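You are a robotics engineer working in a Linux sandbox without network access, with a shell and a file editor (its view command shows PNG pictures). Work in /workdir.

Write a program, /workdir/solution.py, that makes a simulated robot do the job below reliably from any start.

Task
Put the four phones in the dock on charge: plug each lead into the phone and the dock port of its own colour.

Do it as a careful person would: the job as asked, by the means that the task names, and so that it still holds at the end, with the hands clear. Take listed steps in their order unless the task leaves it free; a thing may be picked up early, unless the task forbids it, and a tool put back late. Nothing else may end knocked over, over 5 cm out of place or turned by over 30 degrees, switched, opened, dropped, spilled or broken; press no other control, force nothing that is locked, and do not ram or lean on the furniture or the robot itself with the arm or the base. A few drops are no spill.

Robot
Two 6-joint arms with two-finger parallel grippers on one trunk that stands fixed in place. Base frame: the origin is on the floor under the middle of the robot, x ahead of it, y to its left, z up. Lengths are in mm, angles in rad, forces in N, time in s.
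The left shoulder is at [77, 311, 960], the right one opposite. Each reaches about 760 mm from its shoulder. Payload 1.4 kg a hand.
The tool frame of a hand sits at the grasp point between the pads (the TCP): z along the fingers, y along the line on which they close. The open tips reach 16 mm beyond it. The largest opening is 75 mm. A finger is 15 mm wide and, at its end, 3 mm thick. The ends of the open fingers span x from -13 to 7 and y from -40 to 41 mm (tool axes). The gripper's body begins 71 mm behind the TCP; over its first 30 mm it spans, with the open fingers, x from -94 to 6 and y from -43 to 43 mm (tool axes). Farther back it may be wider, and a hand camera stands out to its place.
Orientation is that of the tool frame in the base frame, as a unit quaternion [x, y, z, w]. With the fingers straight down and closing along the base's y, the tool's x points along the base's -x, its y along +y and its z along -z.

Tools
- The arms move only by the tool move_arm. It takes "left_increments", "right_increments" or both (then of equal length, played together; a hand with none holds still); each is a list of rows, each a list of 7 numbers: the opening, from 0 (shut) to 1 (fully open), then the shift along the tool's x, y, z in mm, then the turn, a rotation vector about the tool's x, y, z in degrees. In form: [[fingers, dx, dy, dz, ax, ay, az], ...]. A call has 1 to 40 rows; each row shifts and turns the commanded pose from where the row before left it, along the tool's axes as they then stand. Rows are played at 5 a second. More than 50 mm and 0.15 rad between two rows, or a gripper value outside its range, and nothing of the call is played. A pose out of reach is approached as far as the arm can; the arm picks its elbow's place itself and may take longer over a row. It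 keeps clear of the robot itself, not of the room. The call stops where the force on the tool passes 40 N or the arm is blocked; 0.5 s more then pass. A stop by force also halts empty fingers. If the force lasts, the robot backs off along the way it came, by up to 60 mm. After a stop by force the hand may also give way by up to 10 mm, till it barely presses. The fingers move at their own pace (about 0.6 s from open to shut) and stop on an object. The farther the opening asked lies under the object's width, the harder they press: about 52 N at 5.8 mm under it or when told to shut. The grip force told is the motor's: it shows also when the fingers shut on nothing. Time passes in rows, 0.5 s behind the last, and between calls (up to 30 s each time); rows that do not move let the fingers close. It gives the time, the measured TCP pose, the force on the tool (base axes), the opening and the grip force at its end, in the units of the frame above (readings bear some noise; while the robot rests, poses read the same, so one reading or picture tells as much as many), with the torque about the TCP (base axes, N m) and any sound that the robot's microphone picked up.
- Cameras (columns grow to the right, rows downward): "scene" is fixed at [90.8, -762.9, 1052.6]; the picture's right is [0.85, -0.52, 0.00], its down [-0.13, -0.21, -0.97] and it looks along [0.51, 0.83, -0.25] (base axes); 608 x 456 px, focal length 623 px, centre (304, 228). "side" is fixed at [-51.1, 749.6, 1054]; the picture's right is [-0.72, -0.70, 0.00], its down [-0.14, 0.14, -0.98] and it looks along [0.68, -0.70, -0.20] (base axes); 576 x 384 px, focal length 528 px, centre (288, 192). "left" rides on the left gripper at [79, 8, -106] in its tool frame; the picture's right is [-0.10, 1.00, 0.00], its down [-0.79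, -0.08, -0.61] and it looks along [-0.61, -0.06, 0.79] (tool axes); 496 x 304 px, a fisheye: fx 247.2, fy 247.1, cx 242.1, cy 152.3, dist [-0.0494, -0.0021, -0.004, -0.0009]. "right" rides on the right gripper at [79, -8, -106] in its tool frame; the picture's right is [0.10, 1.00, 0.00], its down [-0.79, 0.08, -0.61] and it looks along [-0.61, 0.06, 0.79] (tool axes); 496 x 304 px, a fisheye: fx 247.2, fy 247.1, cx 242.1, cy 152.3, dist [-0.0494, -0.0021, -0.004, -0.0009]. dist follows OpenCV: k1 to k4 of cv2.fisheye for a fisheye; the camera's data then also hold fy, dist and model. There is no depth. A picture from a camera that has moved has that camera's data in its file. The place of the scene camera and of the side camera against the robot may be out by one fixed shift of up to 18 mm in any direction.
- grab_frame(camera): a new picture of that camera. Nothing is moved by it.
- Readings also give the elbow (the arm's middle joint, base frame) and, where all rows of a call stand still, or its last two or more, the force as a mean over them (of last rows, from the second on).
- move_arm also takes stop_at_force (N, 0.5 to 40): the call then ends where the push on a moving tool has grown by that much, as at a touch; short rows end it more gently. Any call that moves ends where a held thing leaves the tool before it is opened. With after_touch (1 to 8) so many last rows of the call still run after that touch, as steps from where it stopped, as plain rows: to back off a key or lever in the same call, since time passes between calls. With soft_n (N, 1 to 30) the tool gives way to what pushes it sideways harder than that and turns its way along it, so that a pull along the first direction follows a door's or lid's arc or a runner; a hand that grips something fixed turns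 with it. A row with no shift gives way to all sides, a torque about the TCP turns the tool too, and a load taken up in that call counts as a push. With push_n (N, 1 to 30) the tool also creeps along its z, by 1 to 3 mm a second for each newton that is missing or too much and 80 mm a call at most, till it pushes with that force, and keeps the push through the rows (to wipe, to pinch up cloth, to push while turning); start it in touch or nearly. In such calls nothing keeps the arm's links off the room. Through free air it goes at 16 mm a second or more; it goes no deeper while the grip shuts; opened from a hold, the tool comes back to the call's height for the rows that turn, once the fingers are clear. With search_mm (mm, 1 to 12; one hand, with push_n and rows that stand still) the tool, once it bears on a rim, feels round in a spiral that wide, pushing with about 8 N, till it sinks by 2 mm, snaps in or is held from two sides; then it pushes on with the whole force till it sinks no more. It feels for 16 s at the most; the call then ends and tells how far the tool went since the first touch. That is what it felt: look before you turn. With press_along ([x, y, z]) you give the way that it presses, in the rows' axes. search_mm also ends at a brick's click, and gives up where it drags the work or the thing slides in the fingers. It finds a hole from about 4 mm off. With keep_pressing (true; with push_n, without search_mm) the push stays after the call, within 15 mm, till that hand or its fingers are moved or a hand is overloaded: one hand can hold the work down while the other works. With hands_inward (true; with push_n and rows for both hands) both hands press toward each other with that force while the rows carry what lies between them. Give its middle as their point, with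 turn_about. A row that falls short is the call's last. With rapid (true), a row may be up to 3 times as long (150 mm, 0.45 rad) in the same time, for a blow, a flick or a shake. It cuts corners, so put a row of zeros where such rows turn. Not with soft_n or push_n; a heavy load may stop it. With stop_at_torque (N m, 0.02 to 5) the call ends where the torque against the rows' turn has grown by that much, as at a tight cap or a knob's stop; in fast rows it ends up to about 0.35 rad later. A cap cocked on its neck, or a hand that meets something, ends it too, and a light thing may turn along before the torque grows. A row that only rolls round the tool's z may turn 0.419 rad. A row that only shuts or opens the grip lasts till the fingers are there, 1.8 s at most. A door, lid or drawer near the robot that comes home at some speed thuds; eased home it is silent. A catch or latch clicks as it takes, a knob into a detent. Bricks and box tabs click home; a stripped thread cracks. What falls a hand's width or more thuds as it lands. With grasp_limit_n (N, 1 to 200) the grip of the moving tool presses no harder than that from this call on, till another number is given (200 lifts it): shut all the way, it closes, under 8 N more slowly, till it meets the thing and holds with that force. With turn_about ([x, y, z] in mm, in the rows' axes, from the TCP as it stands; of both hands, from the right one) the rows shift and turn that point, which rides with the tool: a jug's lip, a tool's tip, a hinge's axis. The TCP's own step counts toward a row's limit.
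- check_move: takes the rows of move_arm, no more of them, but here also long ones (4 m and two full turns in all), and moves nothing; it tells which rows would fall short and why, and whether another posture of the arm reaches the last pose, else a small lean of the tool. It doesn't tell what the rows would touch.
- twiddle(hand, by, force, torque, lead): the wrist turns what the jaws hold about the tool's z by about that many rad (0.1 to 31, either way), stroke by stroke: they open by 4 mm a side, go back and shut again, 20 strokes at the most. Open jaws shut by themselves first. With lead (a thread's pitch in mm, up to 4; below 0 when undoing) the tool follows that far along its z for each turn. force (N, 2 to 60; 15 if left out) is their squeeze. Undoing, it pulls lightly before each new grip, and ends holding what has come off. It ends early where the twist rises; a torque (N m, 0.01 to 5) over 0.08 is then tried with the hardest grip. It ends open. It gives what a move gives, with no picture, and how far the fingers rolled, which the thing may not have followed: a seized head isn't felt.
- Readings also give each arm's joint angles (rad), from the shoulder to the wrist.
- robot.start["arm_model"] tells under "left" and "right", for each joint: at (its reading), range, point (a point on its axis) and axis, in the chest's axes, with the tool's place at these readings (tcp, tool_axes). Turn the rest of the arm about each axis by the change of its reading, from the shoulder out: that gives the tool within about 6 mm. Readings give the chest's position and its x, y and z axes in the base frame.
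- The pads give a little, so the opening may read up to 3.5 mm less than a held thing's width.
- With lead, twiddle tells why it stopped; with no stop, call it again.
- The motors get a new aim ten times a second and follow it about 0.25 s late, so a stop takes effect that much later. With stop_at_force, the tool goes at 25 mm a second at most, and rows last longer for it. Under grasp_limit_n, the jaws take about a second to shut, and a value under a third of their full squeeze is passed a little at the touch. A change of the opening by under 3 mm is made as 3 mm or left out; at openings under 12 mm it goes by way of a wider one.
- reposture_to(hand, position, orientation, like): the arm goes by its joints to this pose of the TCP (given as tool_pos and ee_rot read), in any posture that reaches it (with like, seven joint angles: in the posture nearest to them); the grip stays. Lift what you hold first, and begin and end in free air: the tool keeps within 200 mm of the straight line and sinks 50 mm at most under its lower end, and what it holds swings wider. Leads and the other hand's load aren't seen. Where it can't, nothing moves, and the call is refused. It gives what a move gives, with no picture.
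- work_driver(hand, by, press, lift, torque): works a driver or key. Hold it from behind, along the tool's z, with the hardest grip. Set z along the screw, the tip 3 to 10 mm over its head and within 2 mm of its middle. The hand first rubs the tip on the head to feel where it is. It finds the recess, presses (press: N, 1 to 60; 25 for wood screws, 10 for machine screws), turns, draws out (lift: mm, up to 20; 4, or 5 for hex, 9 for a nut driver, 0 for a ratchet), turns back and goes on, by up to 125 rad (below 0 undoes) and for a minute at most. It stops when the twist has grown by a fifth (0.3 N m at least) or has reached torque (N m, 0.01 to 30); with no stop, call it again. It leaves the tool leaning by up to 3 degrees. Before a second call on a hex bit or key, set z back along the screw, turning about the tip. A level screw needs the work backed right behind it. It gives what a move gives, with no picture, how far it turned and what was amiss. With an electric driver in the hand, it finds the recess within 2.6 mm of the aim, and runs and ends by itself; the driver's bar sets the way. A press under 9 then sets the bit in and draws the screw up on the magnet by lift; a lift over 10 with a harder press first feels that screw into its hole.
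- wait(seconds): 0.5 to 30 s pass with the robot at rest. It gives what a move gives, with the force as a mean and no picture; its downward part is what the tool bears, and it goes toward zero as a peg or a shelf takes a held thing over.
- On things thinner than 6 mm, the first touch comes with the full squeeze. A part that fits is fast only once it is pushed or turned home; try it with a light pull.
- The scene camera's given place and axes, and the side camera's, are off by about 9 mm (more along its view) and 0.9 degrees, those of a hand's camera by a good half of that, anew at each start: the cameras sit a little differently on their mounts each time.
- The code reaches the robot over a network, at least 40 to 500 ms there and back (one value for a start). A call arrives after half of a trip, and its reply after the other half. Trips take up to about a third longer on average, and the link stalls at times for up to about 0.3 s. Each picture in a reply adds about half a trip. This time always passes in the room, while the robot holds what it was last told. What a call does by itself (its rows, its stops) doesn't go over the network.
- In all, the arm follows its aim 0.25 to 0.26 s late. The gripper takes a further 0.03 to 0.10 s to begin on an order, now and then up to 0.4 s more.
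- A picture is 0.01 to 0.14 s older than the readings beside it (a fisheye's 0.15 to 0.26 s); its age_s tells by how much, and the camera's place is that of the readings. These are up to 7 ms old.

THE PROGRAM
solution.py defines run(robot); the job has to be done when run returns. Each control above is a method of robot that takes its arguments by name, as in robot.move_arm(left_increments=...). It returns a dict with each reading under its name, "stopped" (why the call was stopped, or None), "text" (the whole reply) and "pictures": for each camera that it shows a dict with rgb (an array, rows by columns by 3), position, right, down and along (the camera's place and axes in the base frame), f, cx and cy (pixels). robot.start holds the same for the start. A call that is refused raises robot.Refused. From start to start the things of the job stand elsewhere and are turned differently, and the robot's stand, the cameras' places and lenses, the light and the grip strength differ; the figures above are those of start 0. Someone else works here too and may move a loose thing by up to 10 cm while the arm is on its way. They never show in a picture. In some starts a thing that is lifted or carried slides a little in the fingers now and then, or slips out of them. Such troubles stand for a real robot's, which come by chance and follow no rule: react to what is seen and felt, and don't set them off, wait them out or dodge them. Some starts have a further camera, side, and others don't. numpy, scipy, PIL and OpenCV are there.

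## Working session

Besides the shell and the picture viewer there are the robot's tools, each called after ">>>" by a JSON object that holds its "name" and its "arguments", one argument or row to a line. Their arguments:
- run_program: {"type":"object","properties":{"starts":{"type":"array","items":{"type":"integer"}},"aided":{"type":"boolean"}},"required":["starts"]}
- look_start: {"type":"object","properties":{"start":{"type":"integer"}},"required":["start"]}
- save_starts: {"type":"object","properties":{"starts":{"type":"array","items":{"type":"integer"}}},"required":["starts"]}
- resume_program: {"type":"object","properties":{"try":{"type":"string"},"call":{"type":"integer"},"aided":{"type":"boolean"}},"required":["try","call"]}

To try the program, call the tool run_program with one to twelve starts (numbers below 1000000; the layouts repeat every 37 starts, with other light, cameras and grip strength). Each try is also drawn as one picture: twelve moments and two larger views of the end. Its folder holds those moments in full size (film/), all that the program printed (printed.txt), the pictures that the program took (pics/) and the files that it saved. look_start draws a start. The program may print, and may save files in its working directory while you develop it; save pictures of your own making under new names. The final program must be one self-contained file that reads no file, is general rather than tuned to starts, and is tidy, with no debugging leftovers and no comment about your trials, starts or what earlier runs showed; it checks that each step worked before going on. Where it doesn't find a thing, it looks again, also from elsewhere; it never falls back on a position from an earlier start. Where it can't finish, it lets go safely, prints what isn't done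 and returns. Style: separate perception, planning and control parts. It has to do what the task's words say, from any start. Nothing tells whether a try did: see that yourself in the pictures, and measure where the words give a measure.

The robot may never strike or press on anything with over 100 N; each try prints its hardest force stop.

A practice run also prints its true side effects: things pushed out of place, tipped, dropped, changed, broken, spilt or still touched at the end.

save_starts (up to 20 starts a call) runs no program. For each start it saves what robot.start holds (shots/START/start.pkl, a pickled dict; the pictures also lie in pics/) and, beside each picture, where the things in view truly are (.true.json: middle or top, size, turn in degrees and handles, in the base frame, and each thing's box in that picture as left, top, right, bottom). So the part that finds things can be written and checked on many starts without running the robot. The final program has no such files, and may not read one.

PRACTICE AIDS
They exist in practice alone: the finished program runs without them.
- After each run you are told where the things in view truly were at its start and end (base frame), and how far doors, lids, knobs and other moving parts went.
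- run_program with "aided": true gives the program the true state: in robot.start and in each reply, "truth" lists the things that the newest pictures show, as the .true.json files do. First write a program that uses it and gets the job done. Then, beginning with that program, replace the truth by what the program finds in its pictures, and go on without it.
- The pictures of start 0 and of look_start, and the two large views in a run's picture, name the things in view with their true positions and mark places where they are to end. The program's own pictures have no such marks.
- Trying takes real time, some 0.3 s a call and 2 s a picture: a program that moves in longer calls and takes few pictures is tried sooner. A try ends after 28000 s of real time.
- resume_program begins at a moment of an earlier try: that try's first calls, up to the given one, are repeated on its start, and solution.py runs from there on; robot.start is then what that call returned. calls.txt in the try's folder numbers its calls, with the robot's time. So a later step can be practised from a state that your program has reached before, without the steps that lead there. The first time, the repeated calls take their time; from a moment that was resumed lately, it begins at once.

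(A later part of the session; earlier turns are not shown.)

```bash
cd /workdir; cat src/d_planning.py
```

```text
# ======================================================================================
# Planning
# ======================================================================================

TRAVEL_HEIGHT = 105.0
HOVER_HEIGHT = 28.0
SHOVE_HEIGHT, SLIDE_HEIGHT = 3.0, 12.0
DRAG_HEIGHTS = (22.0, 42.0, 72.0)
CORD_WIDTH, CORD_OPENING = 4.0, 16.0
# The fingers must lean back far enough to clear the dock's front when the plug is home.
GRIP_TILTS = {WIDE: (30, 26, 23), SLIM: (30, 24, 18, 12)}
# Other leans fit into tighter places, but serve only to shift the plug.
SHIFT_TILTS, SHIFT_ROLLS = (18, 30, 6, -8), (0, 9, -9, 17, -17)
# Plugs are not laid farther out than this, to keep them from the bench's edge.
FRONT_LIMIT = -58.0

# A way to take hold of a lying plug, or of its cord: the hand's pose on the bench and its opening.
# Where the plug is only to be shifted, way holds the hand poses that do it.
Grip = namedtuple("Grip", "plug hand opening way on_cord", defaults=(None, False))


def route(start, end):
    """Hand poses that lead up, across and down from one pose to another."""
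    if np.linalg.norm(start[:2, 3] - end[:2, 3]) < 30:
        return [end]
    return [at_height(pose, TRAVEL_HEIGHT) for pose in (start, end) if pose[2, 3] < TRAVEL_HEIGHT - 5] + [end]


@functools.lru_cache(maxsize=None)
def hand_hull(opening):
    """Points on the outside of the fingers and of the camera, in the hand frame."""
    points = [(72, 0, -122) + 26 * unit(np.array(way, float)) for way in itertools.product((-1, 0, 1), repeat=3)]
    for depth in np.arange(0, 75, 3.0):
        far, thick = (np.interp(depth, -FINGER_SECTIONS[:, 0], FINGER_SECTIONS[:, k]) for k in (1, 2))
        points += [(share * far, side * (opening / 2 + out * thick), -depth) for side in (1, -1)
                   for share, out in ((0, 0), (0, 0.5), (0, 1), (0.25, 1), (0.5, 1), (0.75, 0.5), (1, 0), (0.5, 0))]
    return np.array(points)


def plug_hull(shape, pose):
    """Points on the outside of a plug."""
    body = itertools.product((-shape.length, 0), (shape.width / 2, -shape.width / 2), (shape.height / 2, -shape.height / 2))
    tip = itertools.product((shape.tip,), (shape.width / 3, -shape.width / 3), (2, -2))
    return carry(pose, [*body, *tip])


def loaded_hull(shape, held, opening):
    """Points on the outside of the hand and of the plug in it."""
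    return np.vstack([hand_hull(opening), plug_hull(shape, held)])


def sweep(hands, points):
    """Where points of the hand get to on a way through these poses."""
    moves = [(start, untwist(invert(start) @ end)) for start, end in zip(hands, hands[1:])]
    return np.vstack([carry(start @ twist(share * move), points) for start, move in moves for share in np.linspace(0, 1, 20)])


def clearance(points, boxes):
    """The least distance of points from boxes and from the room under them."""
    gaps = [np.maximum(0, np.maximum(np.r_[low[:2], -np.inf] - points, points - high)) for low, high in boxes]
    return min((np.linalg.norm(gap, axis=-1).min() for gap in gaps), default=np.inf)


def is_crowded(bench, paint, site, width, opening):
    """Whether other cord lies where the fingers come down and close on a thing of this width."""
    zone = np.array([[x, side * y, 0] for x in range(-3, 13, 2) for y in np.arange(width / 2, opening / 2 + 4) for side in (1, -1)])
    shown = bench.at(carry(site, zone))
    shown[np.abs(zone[:, 1]) < width / 2 + 5, paint] = 0
    return (shown * (shown > 0.2)).sum(axis=1).mean() > 0.03


def grip_site(pose, shape):
    """Where the fingertips' corner takes a plug: low, just ahead of its rear."""
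    return flat(pose @ level(4 - shape.length, 0, 0), pose[2, 3] - shape.height / 2)


def holding(shape, tilt):
    """The pose of a plug in a hand that took it as planned."""
    return invert(hand_at(grip_site(np.eye(4), shape), tilt))


def before_port(port, shape, gap):
    """The pose of a plug whose tip is this far from its port."""
    return shifted(port, (-shape.tip - gap, 0, 0))


def port_approach(shape, port, tilt, gap):
    """The pose of a hand that holds a plug as planned, this far before its port."""
    return before_port(port, shape, gap) @ invert(holding(shape, tilt))


def plan_room(arms):
    """How far the dock has to go back for the hands to fit between it and the robot; arms are given by slot."""
    fitting = {}
    for distance in (0, 10, 20, 30):
        hands = [(arm, port_approach(WIDE, port_pose(slot, WIDE), GRIP_TILTS[WIDE][0], gap - distance))
                 for slot, arm in enumerate(arms) for gap in (5, 16)]
        fitting[distance] = sum(arm.can_reach(*route(arm.hand, hand)) for arm, hand in hands)
        if fitting[distance] == len(hands):
            break
    return max(fitting, key=fitting.get)


def plan_grip(arm, plug, port, fussy):
    """A grip on a lying plug that serves to plug it into its port, or None."""
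    site = flat(grip_site(plug.pose, plug.shape))
    openings = [opening for opening in (plug.shape.width + 14, plug.shape.width + 9)
                if not (fussy and is_crowded(plug.bench, plug.paint, site, plug.shape.width, opening))]
    for gap, tilt in itertools.product((10, 4), GRIP_TILTS[plug.shape]):
        hand = hand_at(site, tilt)
        fitting = [opening for opening in openings if clearance(carry(hand, hand_hull(opening)), arm.dock.boxes()) > 2.5]
        if fitting and arm.can_reach(*route(arm.hand, hand), *route(hand, port_approach(plug.shape, port, tilt, gap))):
            return Grip(plug, hand, fitting[0])
    return None


def follow_plug(arm, grip, plug):
    """The same grip on its plug as that is seen now; None if the plug is far from where the grip was planned."""
    if plug is None or apart(plug.pose, grip.plug.pose) > 10 or abs(heading(invert(plug.pose) @ grip.plug.pose)) > 15:
        return None
    hand = flat(plug.pose) @ invert(flat(grip.plug.pose)) @ grip.hand
    if clearance(carry(hand, hand_hull(grip.opening)), arm.dock.boxes()) < 1 or not arm.can_reach(hand):
        return None
    return grip._replace(plug=plug, hand=hand)


def tight_hands(arm, plug, sites, width, opening, fussy):
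    """A few hand poses on the bench, at these sites, that keep clear of the dock; the roomy and plain ones first."""
    hull, options = hand_hull(opening), []
    for index, site in enumerate(sites):
        if fussy and is_crowded(plug.bench, plug.paint, site, width, opening):
            continue
        for tilt, roll in itertools.product(SHIFT_TILTS, SHIFT_ROLLS):
            hand = hand_at(site, tilt, roll)
            hand = shifted(hand, -carry(hand, hull)[:, 2].min() * Z_AXIS)
            room = clearance(carry(hand, hull), arm.dock.boxes())
            if room > 2.5:
                options.append((index / len(sites) + abs(roll) / 9 - min(room, 6.5) / 2, hand))
    hands = (hand for _, hand in sorted(options, key=lambda option: option[0]) if arm.spans(shifted(hand, 10 * X_AXIS)))
    return itertools.islice((hand for hand in itertools.islice(hands, 25) if arm.can_reach(*route(arm.hand, hand))), 3)


def retaking(shape, spot):
    return spot @ invert(holding(shape, GRIP_TILTS[shape][1]))


def is_easy(arm, shape, spot):
    """Whether a plug that lies here can be taken for plugging in with room and reach to spare."""
    hand = retaking(shape, spot)
    return spot[0, 3] > FRONT_LIMIT and clearance(carry(hand, hand_hull(shape.width + 9)), arm.dock.boxes()) > 8 \
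        and arm.spans(shifted(hand, 25 * X_AXIS))


def way_to_spot(arm, shape, hand, end, spot, hull, heights):
    """Hand poses that lead low to an end pose; None unless the plug is then easy to take again at its spot."""
    if not is_easy(arm, shape, spot):
        return None
    boxes = arm.dock.boxes()
    margin = min(2, clearance(carry(hand, hull), boxes) - 0.5)
    step = end[:3, 3] - hand[:3, 3]
    for height, turns in itertools.product(heights, ([], [shifted(hand, min(0, step[0]) * X_AXIS)], [shifted(hand, step * Y_AXIS)])):
        way = [at_height(pose, end[2, 3] + height) for pose in (hand, *turns, end)] + [end]
        if clearance(sweep([hand] + way, hull), boxes) > margin:
            return way if arm.can_reach(*way, shifted(retaking(shape, spot), -8 * X_AXIS)) else None
    return None


def free_steps(plug, others, fussy):
    """Shifts along the bench, the shortest first, that take a plug neither across nor onto its
    lead's other end and, if fussy, not onto other leads."""
    zone = carry(plug.pose, [[x, y, 0] for x in range(-30, 10, 3) for y in range(-18, 19, 3)])
    strands = np.array([carry(other.pose, -x * X_AXIS) for other in others for x in range(-10, 130, 5)]).reshape(-1, 1, 3)
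    steps = [np.array([x, y, 0.0]) for x in range(-195, 31, 15) for y in range(-90, 91, 15) if np.hypot(x, y) > 20]
    for step in sorted(steps, key=np.linalg.norm):
        covered = np.vstack([zone + step, middle_of(plug) + np.outer(np.linspace(0, 1, 40), step)])
        if np.all(np.linalg.norm((strands - covered)[..., :2], axis=-1) > 4) \
                and not (fussy and np.delete(plug.bench.at(zone + step), plug.paint, axis=1).sum(axis=1).mean() > 0.02):
            yield step


def plan_shift(arm, plug, others, fussy):
    """A grip on a plug's body, from either end, and a way to a spot where it is easier to take; or None.

    A plug that lies too near the dock is shoved away from it so low that the fingers push its neighbours aside.
    """
    shape, opening = plug.shape, plug.shape.width + 9
    lying = flat(plug.pose, shape.height / 2)
    sites = [flat(lying @ level(x, 0, 0, turn)) for x, turn in ((4 - shape.length, 0), (-12, 0), (-4, 180), (12 - shape.length, 180))]
    shoves = [] if is_easy(arm, shape, lying) else [(x, y * np.sign(lying[1, 3]), 0) for x in (0, -20, -40) for y in range(10, 36, 5)]
    steps = [(step, SHOVE_HEIGHT) for step in shoves] + [(step, SLIDE_HEIGHT) for step in free_steps(plug, others, fussy)]
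    for hand in tight_hands(arm, plug, sites, shape.width, opening, fussy):
        held = invert(hand) @ lying
        for limit, (step, height) in itertools.product((55, 25), steps):
            spot = level(*lying[:3, 3] + step, np.clip(heading(lying), -limit, limit))
            way = way_to_spot(arm, shape, hand, spot @ invert(held), spot, loaded_hull(shape, held, opening), [height])
            if way:
                return Grip(plug, hand, opening, way)
    return None


def plan_pull(arm, plug, others, fussy):
    """A pinch on a plug's cord and a way that draws the plug to where it is easier to take; or None."""
    lying = flat(plug.pose, plug.shape.height / 2)
    sites = plug.bench.follow_cord(plug.paint, plug.pose, plug.shape)[2::2]
    steps = [step for step in free_steps(plug, others, fussy) if unit(step) @ lying[:3, 0] < -0.65]
    for hand in tight_hands(arm, plug, sites, CORD_WIDTH, CORD_OPENING, fussy):
        for step in (step for step in steps if unit(step) @ flat(hand)[:3, 0] < -0.65):
            end = shifted(hand, step + 20 * unit(step))
            way = way_to_spot(arm, plug.shape, hand, end, shifted(lying, step), hand_hull(CORD_OPENING), [SLIDE_HEIGHT])
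            if way:
                return Grip(plug, hand, CORD_OPENING, way, on_cord=True)
    return None


def plan_rest(arm, shape, held, port):
    """Hand poses that lay the held plug down where it is easy to take again: aside of its port, so that
    its cord lies slack, or else close by."""
    hand, hull = arm.hand, loaded_hull(shape, held, shape.width + 10)
    steps = sorted(itertools.product((0, -15, -30), arm.sign * np.arange(-45, 241, 15)), key=np.linalg.norm)
    spots = [shifted(at_height(hand @ held, shape.height / 2), (x, y, 0)) for x, y in steps]
    if hand[0, 3] < 20 and abs(hand[1, 3]) < DOCK_HALF_WIDTH + 60:
        spots[:0] = [level(x, port[1, 3] + arm.sign * y, shape.height / 2, arm.sign * np.sign(y) * yaw)
                     for y in (90, 120, 150, -90) for x in (-50, -38) for yaw in (55, 70)]
    ways = (way_to_spot(arm, shape, hand, at_height(spot @ invert(held), 0), spot, hull,
                        (max(hand[2, 3], SLIDE_HEIGHT), DRAG_HEIGHTS[-1])) for spot in spots)
    return next(filter(None, ways), [at_height(hand, SLIDE_HEIGHT), at_height(hand, 0)])


def port_views(sign, port_y):
    """Hand poses from which the camera looks steeply down on a plugged plug."""
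    return [hand_pose((x, port_y + sign * y, z), 0, tilt) for x, y, z, tilt in ((-10, 0, 115, -15), (-10, 30, 115, -5), (-20, -20, 130, -15))]


def survey_poses(sign, port_y, tethered):
    """Hand poses from which to look for a lead, the likeliest first."""
    front = [(-20, port_y + sign * 30, 140, -15), (-20, sign * 240, 140, -15), (-70, port_y - sign * 40, 170, -15)]
    side = [(35, sign * 280, 150, 0), (110, sign * 235, 150, 10), (110, sign * 340, 150, 10), (0, sign * 400, 170, -10),
            (190, sign * 190, 150, 20), (190, sign * 300, 170, 20), (110, sign * 440, 170, 10)]
    return [hand_pose((x, y, z), 0, tilt) for x, y, z, tilt in (front + side if tethered else side[:3] + front[:2] + side[3:])]


def drag_way(pose, goal, sign, height, yaw, swing):
    """Poses of a plug, low over the bench, from where it lay around the dock's corner to a goal.

    Swinging wide of the corner keeps the lead's other plug clear of it.
    """
    way = [at_height(pose, height)]
    lane = sign * (DOCK_HALF_WIDTH + 65)
    x, y = pose[:2, 3]
    if x > -5:
        way += [level(min(x, max(x - 30, DOCK_DEPTH + 40)), sign * max(sign * y, sign * lane), height, yaw),
                level(goal[0, 3] - swing, lane, height, yaw / 2), level(goal[0, 3] - swing, goal[1, 3], height)]
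    return way + [at_height(goal, height), goal]


def plan_carry(arm, shape, held, port):
    """Hand poses that bring the held plug near its port, to where the plain front of the dock is
    behind it as the camera sees it."""
    hull, plug = loaded_hull(shape, held, shape.width), arm.hand @ held
    asides = [(0, side * 41, 0) for side in (arm.sign, -arm.sign)] if shape is WIDE else [(0, 0, -18)]
    yaws, swings = (np.clip(heading(plug), -30, 30), 0), (30, 15, 0) if plug[0, 3] > -5 else (0,)
    for aside, height, gap, yaw, swing in itertools.product(asides + [(0, 0, 55)], DRAG_HEIGHTS, (14, 9, 5), yaws, swings):
        stop = shifted(before_port(port, shape, gap), aside)
        way = [pose @ invert(held) for pose in drag_way(plug, stop, arm.sign, height, yaw, swing)]
        onward = way + [before_port(port, shape, 5) @ invert(held)]
        if clearance(sweep(onward, hull), arm.dock.boxes()) > 2 and clearance(sweep(way, hull), arm.dock.plug_boxes(cord=45)) > 7 \
                and arm.can_reach(*onward):
            return way
    raise Trouble("there is no way to the port")


def can_plug_in(arm, shape, held, port):
    """Whether the hand can bring a plug home as it holds it."""
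    way = [before_port(port, shape, 5) @ invert(held), port @ invert(held)]
    return clearance(carry(way[1], hand_hull(shape.width)), DOCK_BOXES) > 0 and arm.can_reach(*way)


def hold_poses(arm, port_y):
    """Hand poses that press a rail of the dock down without being in the other hand's way."""
    poses = []
    for y in sorted((y for y in RAILS_Y if arm.sign * (y - port_y) > 120), key=lambda y: abs(abs(y - port_y) - 170)):
        towards = np.array([70, y]) - arm.shoulder[:2]
        yaw = np.degrees(np.arctan2(towards[1], towards[0]))
        poses += [hand_pose((x, y, RAIL_TOP), turn, tilt) for x, turn, tilt in ((70, 0, 10), (70, yaw, 22), (50, yaw, 35))]
    return poses
```

```bash
cd /workdir; cat src/e_control.py
```

```text
# ======================================================================================
# Control
# ======================================================================================

HOLD_FORCE = 23.0
# Force and pitch of the pushes on a plug, one after another; the last ones rock a plug that jams.
STRAIGHT_PUSHES = ((6, 0), (10, 0), (13, 0), (15, 0), (17, 0), (19, 0), (21, 0))
ROCKING_PUSHES = ((20, 4), (20, -4), (22, 8), (22, -8), (23, 0))
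# A tip that has not gone on into its port at this force stands on the rim.
ENTRY_FORCE = 17
# A hand that goes on by more than this beyond home has slid along the plug.
SLIP_LIMIT = 4.0
AIM_OFFSETS = ((0, -0.3), (0, -1.5), (0, 1.2), (1.5, -0.3), (-1.5, -0.3))
# A hand that touches the bench lies about this much higher than the camera makes it.
TOUCH_HEIGHT = 1.0


class Arm:
    """One arm with its gripper and camera, moved by true hand poses in the dock frame."""

    def __init__(self, robot, side, dock):
        self.robot, self.side, self.dock = robot, side, dock
        self.sign = 1 if side == "left" else -1
        self.chain = Chain(robot.start, side)
        self.calibration = Calibration(self.chain, level(0, 0, BENCH_HEIGHT))
        self.partner = self.sighting = self.load = self.braced = None
        self.opening = FULL_OPENING
        self.note(robot.start)
        self.command = self.read
        self.mount = self.given_mount = invert(self.read) @ Picture(robot.start["pictures"][side]).read_pose

    def note(self, reply):
        tool = frame(Rotation.from_quat(reply[self.side + "_ee_rot"]).as_matrix(), reply[self.side + "_tool_pos"])
        self.read = tool @ frame(origin=TIP_CORNER)
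        self.angles = self.chain.inverse(self.read, np.array(reply[self.side + "_joint angles"])[Chain.JOINTS])[0]
        self.width = reply[self.side + "_gripper_width"]
        self.force = np.array(reply[self.side + "_force"])

    @property
    def hand(self):
        return self.calibration.hand(self.angles)

    @property
    def shoulder(self):
        return carry(invert(self.calibration.dock), self.chain.points[0])

    @property
    def camera(self):
        return self.hand @ self.mount

    def reading_for(self, hand):
        return self.chain.forward(self.calibration.angles(hand, self.angles)[0])[0]

    def rows_through(self, readings, speed=None):
        """Rows that ease from pose to pose; without a speed, one long row for each."""
        rows, to_tool, angles = [], frame(origin=-TIP_CORNER), self.chain.inverse(self.command, self.angles)[0]
        for start, end in zip([self.command] + readings, readings):
            move = untwist(invert(start @ to_tool) @ end @ to_tool)
            before, angles = angles, self.chain.inverse(end, angles)[0]
            length = max(np.linalg.norm(move[:3]), 6 * np.linalg.norm(move[3:]), 300 * np.abs(angles - before).max())
            count = 1 + int(8 * length / speed) if speed else 1
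            shift = move[:3]
            for share in np.diff(-np.cos(np.linspace(0, np.pi, count + 1)) / 2):
                rows.append([self.opening / FULL_OPENING, *(share * shift).tolist(), *(share * move[3:]).tolist()])
                shift = shift @ twist([0, 0, 0, *share * move[3:]])[:3, :3]
        return rows

    def play(self, readings, speed=60, rest=2):
        """Send the arm through poses as its motors read them, then let it come to rest."""
        rows = self.rows_through(readings, speed) + [[self.opening / FULL_OPENING] + [0.0] * 6] * rest
        for first in range(0, len(rows), 40):
            before = self.read
            reply = self.robot.move_arm(**{self.side + "_increments": rows[first:first + 40]})
            self.note(reply)
            self.dock.hear(reply)
            moved = untwist(invert(before) @ self.read)
            self.calibration.travel(np.linalg.norm(moved[:3]) + 3 * np.linalg.norm(moved[3:]))
            if reply["stopped"]:
                self.partner.note(reply)
                self.partner.command = self.partner.read
            if reply["stopped"] or "out of reach" in reply["text"]:
                self.command = self.read
                raise Trouble(f"the {self.side} arm was held up")
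        if readings:
            self.command = readings[-1]

    def move(self, *hands, speed=100):
        """Go through poses in free air; part of the lag that is left is allowed for from then on."""
        self.play([self.reading_for(hand) for hand in hands], speed, rest=4)
        self.command = shifted(self.command, (self.read[:3, 3] - self.command[:3, 3]) / 2)

    def rise(self):
        """Lift a low hand straight up, leaning it otherwise on the way if the arm needs that."""
        if self.hand[2, 3] < TRAVEL_HEIGHT - 10:
            tops = [at_height(self.hand, TRAVEL_HEIGHT) @ twist([0, 0, 0, 0, turn, 0]) for turn in (0, 10, -10, 20, -20)]
            self.move(next((top for top in tops if self.can_reach(top)), tops[0]), speed=230)

    def fly(self, hand, opening):
        """Go up, across and down to a pose; the fingers open wide only well above the things."""
        if opening > self.opening + 10:
            self.rise()
        self.opening = opening
        self.move(*route(self.hand, hand), speed=230)

    def spans(self, hand):
        """Whether the joints get to a pose with the elbow still bent and none at its end."""
        angles, miss = self.calibration.angles(hand, self.angles)
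        return miss < 0.5 and angles[2] > 0.3 and np.abs(angles[:, None] - self.chain.limits).min() > 0.06

    def can_reach(self, *hands):
        """Whether the arm gets through these poses without meeting the robot itself."""
        if not all(self.spans(hand) for hand in hands):
            return False
        rows = self.rows_through([self.reading_for(hand) for hand in hands])
        return "fall short" not in self.robot.check_move(**{self.side + "_increments": rows})["text"]

    def fly_near(self, hand):
        """Go with open fingers to a high pose, or as near to it as the arm gets with ease."""
        self.rise()
        easy = (self.shoulder + (330, -self.sign * 40, 0) - hand[:3, 3]) * (1, 1, 0)
        for share, lean in sorted(itertools.product(np.arange(0, 1, 0.08), range(0, 31, 3)), key=lambda way: way[0] + way[1] / 40):
            nearer = shifted(hand, share * easy) @ twist([0, 0, 0, 0, -lean, 0])
            if self.spans(shifted(nearer, (20, 0, 0))) and self.can_reach(*route(self.hand, nearer)):
                return self.fly(nearer, FULL_OPENING)
        raise Trouble(f"the {self.side} arm has no way to go")

    def brace(self):
        """Before bearing on something, note the command and by how much the joints trail it."""
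        self.braced = self.command, self.chain.inverse(self.command, self.angles)[0] - self.angles

    def press(self, hand, force, point=(0, 0, 0)):
        """Bear with a force at a point of the hand, which is to have this pose under it.

        The joints are springs: each is aimed on by its unloaded lag and by its share of the load.
        """
        force = self.calibration.dock[:3, :3] @ force
        load = self.chain.forward(self.angles)[1].T @ np.r_[force, np.cross(self.read[:3, :3] @ point, force)]
        aim = self.calibration.angles(hand, self.angles)[0] + self.braced[1] + load / Chain.STIFFNESS
        self.play([self.chain.forward(aim)[0]])

    def ease_off(self, shift):
        """If the arm bears on something, take it back to where it was braced, and on by a shift."""
        if self.braced:
            command, self.braced = self.braced[0], None
            self.calibration.loosen_dock(1.5)
            self.play([shifted(command, self.calibration.dock[:3, :3] @ shift)], speed=50)

    def set_opening(self, opening):
        self.opening, self.load = opening, None
        self.play([], rest=3)

    def settle(self, hand, point=(0, 0, 0), tolerance=(1.0, 1.0, 1.0), tries=5):
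        """Work off the joints' lag until a point of the hand is where this pose puts it, or meets something."""
        free = self.force
        for _ in range(tries):
            miss = carry(hand, point) - carry(self.hand, point)
            there = np.all(np.abs(miss) < tolerance) and np.linalg.norm(untwist(invert(hand) @ self.hand)[3:]) < 1.2
            if there or np.linalg.norm(self.force - free) > 14:
                return
            self.play([self.reading_for(hand) @ invert(self.read) @ self.command], rest=1)

    def photograph(self):
        picture = Picture(self.robot.grab_frame(camera=self.side)["pictures"][self.side])
        picture.hide_fingers(invert(self.mount), self.width)
        if self.load is not None:
            picture.hide(carry(invert(self.mount), self.load))
        return picture

    def look(self, play=0.5):
        """Take a picture; if it shows the dock, learn from it where the hand is."""
        self.calibration.loosen(play)
        picture, hand = self.photograph(), self.hand
        self.sighting = fit_dock(picture, hand, self.mount, self.calibration.doubt(self.angles),
                                 self.dock.paints, self.dock.plug_boxes())
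        if self.sighting:
            self.calibration.absorb(self.angles, hand @ twist(self.sighting.values), self.sighting.information)
        return picture


def locate_dock(arm):
    """Find the dock and where the camera sits on the hand, and calibrate the arm on both."""
    pictures = []
    for x, y, z, yaw, tilt in ((330, 90, 200, 0, 15), (330, -20, 220, 0, 20), (380, 120, 200, -10, 25), (300, 200, 240, -15, 10)):
        arm.calibration = Calibration(arm.chain, level(0, 0, BENCH_HEIGHT))
        arm.fly_near(hand_pose((x, arm.sign * y, z), arm.sign * yaw, tilt))
        found = search_dock(arm.photograph(), arm.read @ arm.mount)
        if found is None:
            continue
        arm.calibration = Calibration(arm.chain, found[0])
        mount = None
        while mount is None and len(pictures) < 6:
            arm.fly_near(hand_pose((20 - 15 * len(pictures), arm.sign * (300 + 20 * len(pictures)), 130), 0, 0))
            pictures.append(arm.photograph())
            mount = find_camera_mount(pictures, arm.given_mount)
        if mount is None:
            break
        arm.mount, arm.dock.paints = mount, found[1]
        sightings = 0
        for x, y, z, yaw, tilt in ((-30, 100, 150, 0, 5), (-20, 30, 130, 0, 15), (-10, 60, 105, 20, 25), (-15, 190, 105, -25, 10)):
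            arm.fly_near(hand_pose((x, arm.sign * y, z), arm.sign * yaw, tilt))
            arm.look()
            sightings += arm.sighting is not None
        if sightings >= 3 and arm.sighting:
            return
        pictures = pictures[-1:]
    raise Trouble(f"the {arm.side} camera did not find the dock")


def park(arm):
    """Take the load off the hand, lift it straight up and take it aside."""
    arm.ease_off(2 * X_AXIS)
    aside = hand_pose((20, arm.sign * 300, 150), 0, 5)
    if apart(arm.hand, aside) > 20:
        arm.fly_near(aside)


def push_dock_back(arm, distance):
    """Slide the dock away from the robot by the middle of its front, pushing no harder than it takes."""
    touching = hand_pose((-12, 0, 25), 0, 30)
    before = shifted(touching, -8 * X_AXIS)
    if not arm.can_reach(*route(arm.hand, before)):
        raise Trouble("there is no room to push the dock back")
    arm.fly(at_height(before, 75), 0)
    sight_dock(arm)
    arm.move(before, speed=60)
    arm.brace()
    force, aim, pushed = 6 * X_AXIS, 3.0, 0.0
    while pushed < distance and force[0] < 30:
        arm.press(shifted(touching, aim * X_AXIS), force)
        pushed = max(0.0, arm.hand[0, 3] - touching[0, 3] - 3)
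        step = np.clip(pushed + 3 - aim, 0, 3)
        aim += step
        # A hand that bears down on the dock would make it stick and then lurch.
        force = np.clip(force + (2.0 * (step < 1.5), 0, 0.6 * (arm.force[2] + 2)), 0, (30, 0, 16))
    arm.ease_off((pushed - 4) * X_AXIS)
    park(arm)


def touch_bench(arm, hand):
    """Lower the fingertips from a little above this pose till they stand lightly on the bench."""
    above = shifted(hand, 6 * Z_AXIS)
    arm.move(above, speed=60)
    arm.settle(above)
    lag, free = invert(arm.read) @ arm.command, arm.force[2]
    for height in np.arange(2.0, -15, -2.0):
        before = arm.hand[2, 3]
        arm.play([arm.reading_for(shifted(hand, height * Z_AXIS)) @ lag], rest=1)
        behind, sunk, push = arm.hand[2, 3] - height, before - arm.hand[2, 3], arm.force[2] - free
        if (behind > 2.6 and sunk < 1.2) or (behind > 1 and push > 10):
            if push > 8:
                arm.play([arm.reading_for(at_height(hand, arm.hand[2, 3] - 0.5)) @ lag], rest=1)
            return
    raise Trouble("the fingers did not meet the bench")


def pick_up(arm, grip):
    """Take a lying plug from just above it. Returns its pose in the hand."""
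    shape, paint, pose = grip.plug.shape, grip.plug.paint, grip.plug.pose
    stance = invert(flat(pose)) @ grip.hand
    hand = flat(pose) @ level(-2.5, 0, 0) @ stance
    for tries_left in (2, 1, 0):
        touch_bench(arm, hand)
        picture = arm.look()
        pose = at_height(pose, arm.hand[2, 3] - hand[2, 3] - TOUCH_HEIGHT + shape.height / 2)
        refined = refine_plug(picture, arm.camera, shape, paint, pose)
        if refined is not None:
            pose = refined
        elif paint_shown(picture, arm.camera, shape, paint, pose) < 0.5:
            raise Trouble("the plug is not between the fingers")
        hand = flat(pose) @ stance
        miss = (arm.hand[:3, 3] - hand[:3, 3]) @ flat(pose)[:3, :3]
        if (abs(miss[0]) < 2 and abs(miss[1]) < 3) or not tries_left:
            break
        arm.move(shifted(arm.hand, 6 * Z_AXIS), speed=60)
    # The closing pads turn the plug in line with them and draw it to their middle.
    bench = flat(arm.hand, arm.hand[2, 3] - hand[2, 3] - TOUCH_HEIGHT) @ invert(flat(stance))
    held = invert(arm.hand) @ bench @ level(-miss[0], 0, shape.height / 2)
    close_on(arm, shape, held, play=6.0 if grip.way else 1.8)
    return held


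def close_on(arm, shape, held, play=1.8):
    """Shut the fingers on a plug; open them again unless they feel its width."""
    opening = arm.opening
    arm.set_opening(0)
    width = arm.width
    if abs(width - (shape.width - 1.2)) > play:
        arm.set_opening(opening)
        raise Trouble(f"the grip closed to {width:.1f} mm on the {shape.name} plug")
    arm.load = plug_hull(shape, held)


def pinch_cord(arm, grip):
    """Take the cord of a lying plug from just above it."""
    site = flat(grip.hand)
    found = BenchMap(arm.look(), arm.camera, arm.dock.boxes(), site[:3, 3], 50).cord_near(grip.plug.paint, site)
    if found is None:
        raise Trouble("the cord is not where it was")
    hand = found @ invert(site) @ grip.hand
    if clearance(carry(hand, hand_hull(grip.opening)), arm.dock.boxes()) < 1:
        raise Trouble("the cord lies too near the dock")
    touch_bench(arm, hand)
    arm.set_opening(0)


def put_down(arm, way):
    """Set down what the fingers hold at the end of a way, and lift them clear of it."""
    try:
        arm.move(*way[:-1])
        touch_bench(arm, way[-1])
    finally:
        arm.set_opening(arm.width + 10)
        arm.move(shifted(arm.hand, HOVER_HEIGHT * Z_AXIS))


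def check_hold(arm, shape):
    if arm.width < shape.width - 4:
        raise Trouble("the plug slipped out of the fingers")


def sight_dock(arm):
    """A picture that shows the dock where it is expected."""
    for play in (0.5, 2.0):
        picture = arm.look(play)
        if arm.sighting:
            return picture
    raise Trouble("the dock is not where it was")


def examine_plug(arm, shape, paint, held, port):
    """The pose that a plug has in the hand now, after it was taken as held."""
    check_hold(arm, shape)
    now = find_held_plug(arm.look(), arm.mount, shape, paint, held)
    if now is None:
        raise Trouble("the plug does not show between the fingers")
    if np.linalg.norm(untwist(invert(held) @ now)[3:]) > 15 or not can_plug_in(arm, shape, now, port):
        raise Trouble("the plug has tipped in the fingers")
    arm.load = plug_hull(shape, now)
    return now


def hold_dock(arm, port_y):
    """Press the dock down with shut fingers, so that it stays put while a plug is pushed in."""
    hand = next((pose for pose in hold_poses(arm, port_y) if arm.can_reach(*route(arm.hand, pose))), None)
    if hand is None:
        raise Trouble("the other hand cannot reach the dock to hold it")
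    above = shifted(hand, 16 * Z_AXIS)
    arm.fly(above, 0)
    arm.look()
    arm.settle(above, tolerance=(3, 1, 3))
    arm.brace()
    for share in (0, 0.5, 1):
        arm.press(at_height(hand, min(RAIL_TOP, arm.hand[2, 3])), -share * HOLD_FORCE * Z_AXIS)
    if arm.force[2] < HOLD_FORCE / 3:
        raise Trouble("the holding hand does not bear on the dock")


def line_up(arm, shape, held, aim):
    """Bring the tip of the held plug onto the axis of a port, then just before it."""
    gap = max(5.0, -carry(arm.hand @ held, shape.tip * X_AXIS)[0])
    arm.move(*(before_port(aim, shape, distance) @ invert(held) for distance in (gap, 5.0)), speed=60)
    sight_dock(arm)
    goal = before_port(aim, shape, 2.0) @ invert(held)
    for _ in range(6):
        arm.settle(goal, carry(held, shape.tip * X_AXIS), (1.0, 0.4, 0.4), tries=3)
        check_hold(arm, shape)
        sight_dock(arm)
        miss = untwist(invert(aim) @ arm.hand @ held @ level(shape.tip + 2.0, 0, 0))
        if np.all(np.abs(miss) < (1.5, 0.6, 0.7, 1.5, 1.5, 1.5)):
            break


def push_in(arm, shape, held, aim, pushes):
    """Creep along a port till the plug's tip meets something, push with growing force till it
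    snaps home, then take the force off. Returns whether the tip went into the port."""
    tip, snaps = carry(held, shape.tip * X_AXIS), arm.dock.snaps

    def depth():
        return carry(invert(aim) @ arm.hand, tip)[0]

    def hand_for(goal, pitch=0):
        return aim @ twist([0, 0, 0, 0, pitch, 0]) @ level(goal - shape.tip, 0, 0) @ invert(held)

    for goal in depth() + np.arange(1.5, 7, 1.5):
        arm.brace()
        depths = [depth()]
        arm.settle(hand_for(goal), tip, (0.6, 0.4, 0.4), tries=2)
        if depth() < goal - 1 or depth() > 3:
            break
    calibration, entered, trim = copy.deepcopy(arm.calibration), depth() > 4, np.zeros(3)
    with contextlib.suppress(Trouble):
        for force, pitch in pushes:
            arm.press(hand_for(np.clip(depths[-1], 0, shape.tip) + 1.5, pitch), force * X_AXIS + trim, tip)
            if arm.dock.snaps > snaps:
                break
            arm.look(1.5)
            if arm.sighting:
                depths.append(depth())
                if depths[-1] > shape.tip + SLIP_LIMIT:
                    entered = False
                    break
                entered |= depths[-1] > min(max(depths[1], 0) + 1.2, 4.5)
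                if force >= ENTRY_FORCE and not entered:
                    break
            # Make up for what the felt push lacks; a hand that bears upwards would tip the plug and jam it.
            lacking = force * X_AXIS + arm.force @ arm.calibration.dock[:3, :3]
            trim = np.clip(trim + 0.6 * (lacking - np.clip(lacking, -1.5, 1.5)), (0, 0, -10), (9, 0, 0))
    if arm.dock.snaps > snaps:
        entered, depths[1:] = True, [shape.tip]
    arm.calibration = calibration
    # The joints' friction leaves the fingers a little high when the load comes off.
    arm.ease_off((depths[-1] - depths[0] if entered else -2, 0, -1))
    return entered


def insert(arm, shape, paint, held, port):
    """Plug the held plug in, trying again a little aside where it meets the rim."""
    plain_view = arm.hand
    for y, z in AIM_OFFSETS:
        aim = shifted(port, (0, y, z))
        now = examine_plug(arm, shape, paint, held, port)
        line_up(arm, shape, now, aim)
        if push_in(arm, shape, now, aim, STRAIGHT_PUSHES + ROCKING_PUSHES):
            return
        arm.move(before_port(aim, shape, 5) @ invert(now), plain_view, speed=60)
        arm.settle(plain_view, tolerance=(3, 5, 3), tries=2)
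    raise Trouble("the plug would not go in")


def grasp_in_port(arm, shape, pose):
    """Take hold of a plug that stands part way in its port. Returns its pose in the hand."""
    held = holding(shape, GRIP_TILTS[shape][-1])
    hand = pose @ invert(held)
    for height in (60, 14):
        arm.fly(shifted(hand, height * Z_AXIS), shape.width + 8)
        arm.look()
    sight_dock(arm)
    arm.move(hand, speed=60)
    arm.settle(hand)
    close_on(arm, shape, held)
    return held
```

```bash
cd /workdir; cat src/f_job.py; cat dev/harness.py
```

```text
# ======================================================================================
# The job
# ======================================================================================

# The inner leads go first, so that no plug is carried past the plugs of another lead.
SLOT_ORDER = (1, 0, 2, 3)
ROUNDS, TRIES_A_ROUND = 3, 10
# How far a dock that stands too near the robot may be pushed back.
DOCK_LEEWAY = 25.0
# How far a plug may seem to stand out; more is allowed once it has been pressed home, as phones have some play.
HOME_TOLERANCE, LATCHED_TOLERANCE = 1.5, 3.2


class Job:
    """Each arm plugs in the leads on its side while the other holds the dock."""

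    def __init__(self, robot):
        self.dock = Dock()
        self.left, self.right = Arm(robot, "left", self.dock), Arm(robot, "right", self.dock)
        self.left.partner, self.right.partner = self.right, self.left
        self.plugged = set()

    def arms_for(self, slot):
        return (self.left, self.right) if DOCK_PORTS_Y[slot] > 0 else (self.right, self.left)

    def loose(self, slot):
        return [shape for shape in (WIDE, SLIM) if (slot, shape) not in self.plugged]

    def find_dock(self):
        for arm in (self.left, self.right):
            locate_dock(arm)
            park(arm)

    def get_ready(self):
        self.right.fly_near(hand_pose((330, -400, 230), 0, 10))
        self.find_dock()
        home = self.left.calibration.dock
        for _ in range(2):
            distance = min(plan_room([self.arms_for(slot)[0] for slot in range(4)]), DOCK_LEEWAY - apart(home, self.left.calibration.dock))
            if distance < 8:
                return
            with self.attempt():
                push_dock_back(self.left, distance)
                self.find_dock()

    def look_for_lead(self, arm, slot, sightings, near=None):
        """Look ahead, or at a plug near the hand, and bring the sightings of a lead's lying plugs up to date.

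        Returns the likeliest of them by shape.
        """
        picture = arm.look()
        middle, radius = (near.pose[:3, 3], 110) if near else (arm.camera[:3, 3] + 100 * X_AXIS, 220)
        bench = BenchMap(picture, arm.camera, self.dock.boxes(), middle, radius)
        seen = find_plugs(picture, arm.camera, bench, self.dock.paints[slot], self.loose(slot))
        sightings[:] = merge_sightings(sightings, seen, bench)
        return {plug.shape: plug for plug in best_reading(sightings, lambda plug: plug.quality - 0.37 + 60 / plug.distance)}

    @staticmethod
    def grips(arm, slot, known, fussy):
        """The ways to go on with a lead's lying plugs, the best first; None for those that don't work.

        The plug next to the dock should go ahead: the other then trails without making a loop.
        """
        plugs = sorted(known.values(), key=lambda plug: abs(plug.pose[1, 3]))
        for plug, uncrowded in itertools.product(plugs, (True, False) if fussy else (False,)):
            port, others = port_pose(slot, plug.shape), [other for other in plugs if other is not plug]
            yield plan_grip(arm, plug, port, uncrowded)
            if arm.can_reach(*route(arm.hand, port_approach(plug.shape, port, GRIP_TILTS[plug.shape][-1], 4))):
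                yield plan_shift(arm, plug, others, uncrowded)
                yield plan_pull(arm, plug, others, uncrowded)

    def approach_lead(self, arm, slot, fussy, passed_over):
        """Find a lead's loose plugs and hover over the best grip after so many passed over. Returns it, or None."""
        sightings, poses = [], survey_poses(arm.sign, DOCK_PORTS_Y[slot], len(self.loose(slot)) == 1)
        for pose in poses:
            arm.fly_near(pose)
            known = self.look_for_lead(arm, slot, sightings)
            for _ in range(5):
                if len(known) < len(self.loose(slot)) and pose is not poses[-1]:
                    break
                grip = next(itertools.islice(filter(None, self.grips(arm, slot, known, fussy)), passed_over, None), None)
                if grip is None:
                    return None
                arm.fly(shifted(grip.hand, HOVER_HEIGHT * Z_AXIS), grip.opening)
                if not grip.on_cord:
                    known = self.look_for_lead(arm, slot, sightings, grip.plug)
                    grip = follow_plug(arm, grip, known.get(grip.plug.shape))
                if grip:
                    return grip
        return None

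    def let_go_in_port(self, slot, shape):
        arm, helper = self.arms_for(slot)
        self.dock.occupied.add((slot, shape))
        arm.set_opening(shape.width + 8)
        park(helper)
        arm.move(shifted(arm.hand, HOVER_HEIGHT * Z_AXIS), speed=60)

    def plug_in(self, slot, shape, held):
        arm, helper = self.arms_for(slot)
        port, snaps = port_pose(slot, shape), self.dock.snaps
        try:
            arm.move(*plan_carry(arm, shape, held, port))
            check_hold(arm, shape)
            hold_dock(helper, port[1, 3])
            insert(arm, shape, self.dock.paints[slot], held, port)
        except Trouble:
            if arm.width > 2:
                put_down(arm, plan_rest(arm, shape, held, port))
            raise
        if self.dock.snaps > snaps:
            self.dock.latched.add((slot, shape))
        self.let_go_in_port(slot, shape)

    def push_home(self, slot, shape, out):
        """Push a plug home that stands out of its port by this much."""
        arm, helper = self.arms_for(slot)
        port = port_pose(slot, shape)
        hold_dock(helper, port[1, 3])
        try:
            push_in(arm, shape, grasp_in_port(arm, shape, shifted(port, -out * X_AXIS)), port, STRAIGHT_PUSHES)
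            self.dock.latched.add((slot, shape))
        finally:
            self.let_go_in_port(slot, shape)

    def stand_out(self, slot, shape):
        """Look how far a plug stands out of its port: 0 if it is home, None if it is not seen in the port."""
        arm, port = self.arms_for(slot)[0], port_pose(slot, shape)
        tolerance, views = (LATCHED_TOLERANCE, 1) if (slot, shape) in self.dock.latched else (HOME_TOLERANCE, 2)
        outs = []
        for pose in port_views(arm.sign, port[1, 3]):
            arm.fly_near(pose)
            picture = sight_dock(arm)
            out = find_seated_plug(picture, invert(arm.sighting.pose), shape, self.dock.paints[slot], port)
            outs += [] if out is None else [out]
            if sum(out < tolerance for out in outs) >= views:
                return 0
        return max(np.median(outs), tolerance) if outs else None

    def verify(self, slot, shape):
        """See whether a plug is home, and push it home if it stands out."""
        out = self.stand_out(slot, shape)
        self.plugged.discard((slot, shape))
        if out:
            self.push_home(slot, shape, out)
            out = self.stand_out(slot, shape)
        if out is None:
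            self.dock.occupied.discard((slot, shape))
        elif out == 0:
            self.plugged.add((slot, shape))

    def recover(self):
        """Bring both hands clear, and find the dock anew if it has moved."""
        for arm in (self.left, self.right):
            park(arm)
        self.left.fly_near(hand_pose((-30, 100, 150), 0, 5))
        dock = self.left.calibration.dock
        self.left.look(2.0)
        sighted = self.left.sighting is not None
        park(self.left)
        if not sighted or apart(dock, self.left.calibration.dock) > 5:
            self.find_dock()

    @contextlib.contextmanager
    def attempt(self):
        """Tell of a step that goes wrong, and get ready to go on."""
        try:
            yield
        except Trouble as trouble:
            print(f"Setback: {trouble}.")
            self.recover()

    def advance(self, slot, fussy, passed_over):
        """Plug in one end of a lead, or shift it so that this can be done. Returns whether there was a way to."""
        arm = self.arms_for(slot)[0]
        for shape in self.loose(slot):
            if (slot, shape) in self.dock.occupied:
                self.verify(slot, shape)
                return True
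        grip = self.approach_lead(arm, slot, fussy, passed_over)
        if grip is None:
            return False
        held = pinch_cord(arm, grip) if grip.on_cord else pick_up(arm, grip)
        if grip.way:
            put_down(arm, grip.way)
        else:
            self.plug_in(slot, grip.plug.shape, held)
            self.verify(slot, grip.plug.shape)
        return True

    def connect(self, slot):
        """Plug in both ends of a lead, as far as that can be done now; a grip that fails twice is passed over."""
        park(self.arms_for(slot)[1])
        tries = setbacks = 0
        for _ in range(TRIES_A_ROUND):
            loose = len(self.loose(slot))
            if not loose:
                return
            setbacks += 1
            with self.attempt():
                if not self.advance(slot, tries < 2, (setbacks - 1) // 2):
                    return
                setbacks = 0
            tries = tries + 1 if len(self.loose(slot)) == loose else 0

    def work(self):
        self.get_ready()
        for _ in range(ROUNDS):
            for slot in SLOT_ORDER:
                if self.loose(slot):
                    self.connect(slot)
            for slot, shape in sorted(self.plugged):
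                with self.attempt():
                    park(self.arms_for(slot)[1])
                    self.verify(slot, shape)
            if len(self.plugged) == 8:
                return

    def finish(self):
        """Take the hands clear and tell what is left undone."""
        for arm in (self.left, self.right):
            with contextlib.suppress(Trouble):
                park(arm)
        for slot in range(4):
            lead = f"the {COLOURS[self.dock.paints[slot]]} lead" if self.dock.paints else f"lead {slot + 1}"
            for shape in self.loose(slot):
                print(f"Not done: the {shape.name} plug of {lead} is not in its port.")


def run(robot):
    job = Job(robot)
    try:
        job.work()
    except (Trouble, robot.Refused) as trouble:
        print(f"Giving up: {trouble}.")
    job.finish()
"""dev only: wraps the robot and the program's steps to log them"""
import sys,pickle,time,traceback,functools
sys.path.insert(0,'/workdir/dev')
import core
from core import *
np.set_printoptions(precision=1,suppress=True,linewidth=220)
OUT=[None]; SPY=[None]; KEEP=[True]
def P(*a):
    if OUT[0] is None: OUT[0]=open('out.txt','w')
    print(*a,file=OUT[0],flush=True)
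class Spy:
    def __init__(s,robot):
        s.robot=robot; s.start=robot.start; s.Refused=robot.Refused; s.n=0; s.T={}; s.last=robot.start; s.upd(robot.start); s.t0=time.time(); s.pics=0; SPY[0]=s
    def upd(s,r):
        for t in r.get('truth',[]): s.T[t['name']]=t
    def __getattr__(s,name):
        f=getattr(s.robot,name)
        def g(**k):
            r=f(**k); s.n+=1; s.upd(r)
            if 'left_tool_pos' in r: s.last=r
            if r.get('stopped') or 'out of reach' in r['text'] and name=='move_arm': P('   !!',s.n,r.get('stopped'),[l for l in r['text'].split('\n') if 'reach' in l])
            if name=='check_move' and 'fall short' in r['text']: P('      check',s.n,r['text'][:160].replace('\n',' '))
            if name=='move_arm':
                for l in r['text'].split('\n'):
                    if 'sound' in l or 'heard' in l: P('      ',s.n,l[:120])
            return r
        return g
    def show(s,name):
        t=s.T.get(name); d=s.T.get('charging dock')
        if not t or not d: return None
        D=level(*d['centre'][:2],720,d['yaw']+90)@level(-72,0,0)
        return carry(invert(D),t['centre']).round(0),round((t.get('yaw',0)-d['yaw']+180)%360-180),t.get('tilt')
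def dump(name,obj):
    pickle.dump(obj,open(name+'.pkl','wb'))
def keep(arm,picture,tag,**more):
    dump('%03d_%s'%(arm.robot.n,tag),dict(data=picture.data,hand=arm.hand,mount=arm.mount,width=arm.width,read=arm.read,angles=arm.angles,truth=dict(arm.robot.T),dock=arm.calibration.dock,paints=arm.dock.paints,occupied=[(s,h.name) for s,h in arm.dock.occupied],load=arm.load,doubt=arm.calibration.doubt(arm.angles),**more))
_init=Picture.__init__
def init(self,data): _init(self,data); self.data=data
Picture.__init__=init
def pose6(T): return np.r_[T[:3,3],Rotation.from_matrix(T[:3,:3]).as_euler('ZYX',degrees=True)]
def hand6(H): return np.r_[H[:3,3],Rotation.from_matrix(H[:3,:3]@np.diag([-1,1,-1])).as_euler('ZYX',degrees=True)]
def freeze(name,job,**more):
    arms=[job.left,job.right]; r=arms[0].robot
    for a in arms: a.robot=None
    pl=job.plugged
    dump(name,dict(job=job,n=r.n,**more))
    for a in arms: a.robot=r
    P('frozen',name,'at call',r.n)
def thaw(path,spy):
    d=pickle.load(open(path,'rb')); j=d['job']
    for a in (j.left,j.right): a.robot=spy
    j.plugged,j.dock.occupied,j.dock.latched=({(s,WIDE if sh==WIDE else SLIM) for s,sh in S} for S in (j.plugged,j.dock.occupied,j.dock.latched))
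    spy.n=d['n']; return d
def wrap(owner,name,after=None,before=None):
    if not hasattr(owner,name): return
    f=getattr(owner,name)
    @functools.wraps(f)
    def g(*a,**k):
        if before: before(*a,**k)
        try: r=f(*a,**k)
        except Trouble as e:
            if not getattr(e,'told',0): P(SPY[0].n,'TROUBLE in',name,e); e.told=1
            raise
        if after: after(r,*a,**k)
        return r
    setattr(owner,name,g)
N=lambda:SPY[0].n
def lead_truth(paint): return {sh.name:SPY[0].show(f'{sh.name} {COLOURS[paint]} plug') for sh in (WIDE,SLIM)}
CTX={}
def instrument():
    look=Arm.look
    def look2(a,*x,**k):
        H=a.hand; p=look(a,*x,**k); CTX['jump']=untwist(invert(H)@a.hand)
        if KEEP[0]: keep(a,p,a.side,sighted=a.sighting is not None)
        CTX['sight']=a.sighting and (a.sighting.inliers,round(float(a.sighting.share),2))
        if np.abs(CTX['jump']).max()>4 or a.sighting is None: P('     look',N(),a.side,hand6(a.hand).round(0),CTX['jump'],CTX['sight'])
        return p
    Arm.look=look2
    fp=core.fit_plug
    def fp2(*a,**k):
        r=fp(*a,**k); CTX.setdefault('fits',[]).append(r); return r
    core.fit_plug=fp2
    def clear(*a,**k): CTX['fits']=[]
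    def shares(): s=[round(float(f.share),2) for f,_ in CTX['fits']]; return s if len(s)<5 else (s[0],max(s))
    wrap(core,'locate_dock',lambda r,a:P(N(),'located',a.side,a.calibration.state[:10],untwist(invert(a.given_mount)@a.mount)[:3]))
    wrap(core,'find_plugs',lambda r,p,c,b,paint,sh:P('  ',N(),'plugs',COLOURS[paint],[(l.shape.name,pose6(l.pose)[:4].round(0),round(float(l.quality),2),round(l.distance)) for l in r]))
    for nm in ('grip','shift','pull'):
        wrap(core,'plan_'+nm,lambda r,a,pl,o,f,nm=nm:P('  ',N(),'plan',nm,pl.shape.name,'fussy' if f else '',*([None] if r is None else [hand6(r.hand).round(0),r.opening]+([hand6(r.way[-1]).round(0)] if r.way else []))) if (r is None or r.way) else P('  ',N(),'grip',hand6(r.hand).round(0),r.opening))
    wrap(core,'plan_room',lambda r,*a:P(N(),'room',r))
    wrap(core,'push_dock_back',lambda r,a,d:P(N(),'pushed dock',*([SPY[0].T['charging dock']['centre']] if SPY[0].T else [])))
    wrap(core,'touch_bench',lambda r,a,h:P('  ',N(),'touch',hand6(a.hand),'aim',hand6(h)[:2],a.force))
    wrap(core,'pick_up',lambda r,a,g:P(N(),'picked',g.plug.shape.name,'w',a.width,untwist(invert(flat(g.plug.pose,g.plug.shape.height/2))@g.hand@r)[[0,2,4]],shares()),clear)
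    def tipinfo(a,shape,held,aim): return pose6(invert(aim)@a.hand@held@level(shape.tip,0,0))
    def tr(a,shape,aim):
        slot=int(np.argmin([abs(port_pose(k,shape)[1,3]-aim[1,3]) for k in range(4)]))
        return [SPY[0].show(f'{shape.name} {COLOURS[a.dock.paints[slot]]} plug')] if SPY[0].T else []
    wrap(core,'find_held_plug',lambda r,p,m,shape,paint,held:P('  ',N(),'in hand',None if r is None else untwist(invert(held)@r)[[0,2,4]],*([SPY[0].show(f'{shape.name} {COLOURS[paint]} plug')] if SPY[0].T else [])))
    wrap(core,'plan_carry',lambda r,a,shape,held,*x:P('  ',N(),'carry',[pose6(h@held)[:3].round(0) for h in r]))
    wrap(core,'hold_dock',lambda r,a,y:P(N(),'hold',hand6(a.hand),a.force))
    wrap(core,'line_up',lambda r,a,shape,held,aim:P('  ',N(),'lined up',tipinfo(a,shape,held,aim),CTX['sight'],a.force,*tr(a,shape,aim)))
    def prepush(a,shape,held,aim,pu): CTX['push']=(shape,held,aim)
    def pushed(r,a,shape,held,aim,pu): CTX['push']=None; P('  ',N(),'pushed',r,a.force,*tr(a,shape,aim))
    wrap(core,'push_in',pushed,prepush)
    def looked(r,a,*x,**k):
        if CTX.get('push'):
            shape,held,aim=CTX['push']; P('      ',N(),'tip',tipinfo(a,shape,held,aim),'F',a.force,*tr(a,shape,aim))
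    wrap(Arm,'look',looked)
    for n in ('insert','examine_plug','grasp_in_port','check_hold','sight_dock','close_on'): wrap(core,n)
    wrap(core,'put_down',lambda r,a,way:P(N(),'put down',hand6(way[-1])))
    wrap(core,'pinch_cord',lambda r,a,g:P(N(),'pinched',a.width))
    def settled(r,a,*x,**k):
        if CTX.get('push'):
            shape,held,aim=CTX['push']; P('      ',N(),'tip~',tipinfo(a,shape,held,aim)[:3],'F',a.force)
    wrap(Arm,'settle',settled)
    wrap(core,'find_seated_plug',lambda r,p,c,shape,paint,port:P(N(),'seated',shape.name,COLOURS[paint],r and round(r,1),shares(),*([lead_truth(paint)] if SPY[0].T else [])),clear)
    wrap(Job,'approach_lead'); wrap(Job,'get_ready'); wrap(Job,'recover',None,lambda j:(P('-- recover'),CTX.update(push=None)))
    wrap(Job,'connect',None,lambda j,slot,*a,**k:(P('== connect',slot,'t',round(time.time()-SPY[0].t0)),freeze('job%03d'%N(),j)))
    wrap(Job,'finish',lambda r,j:P('FINISHED',len(j.plugged),'calls',N(),'clock',SPY[0].last['clock']))
```

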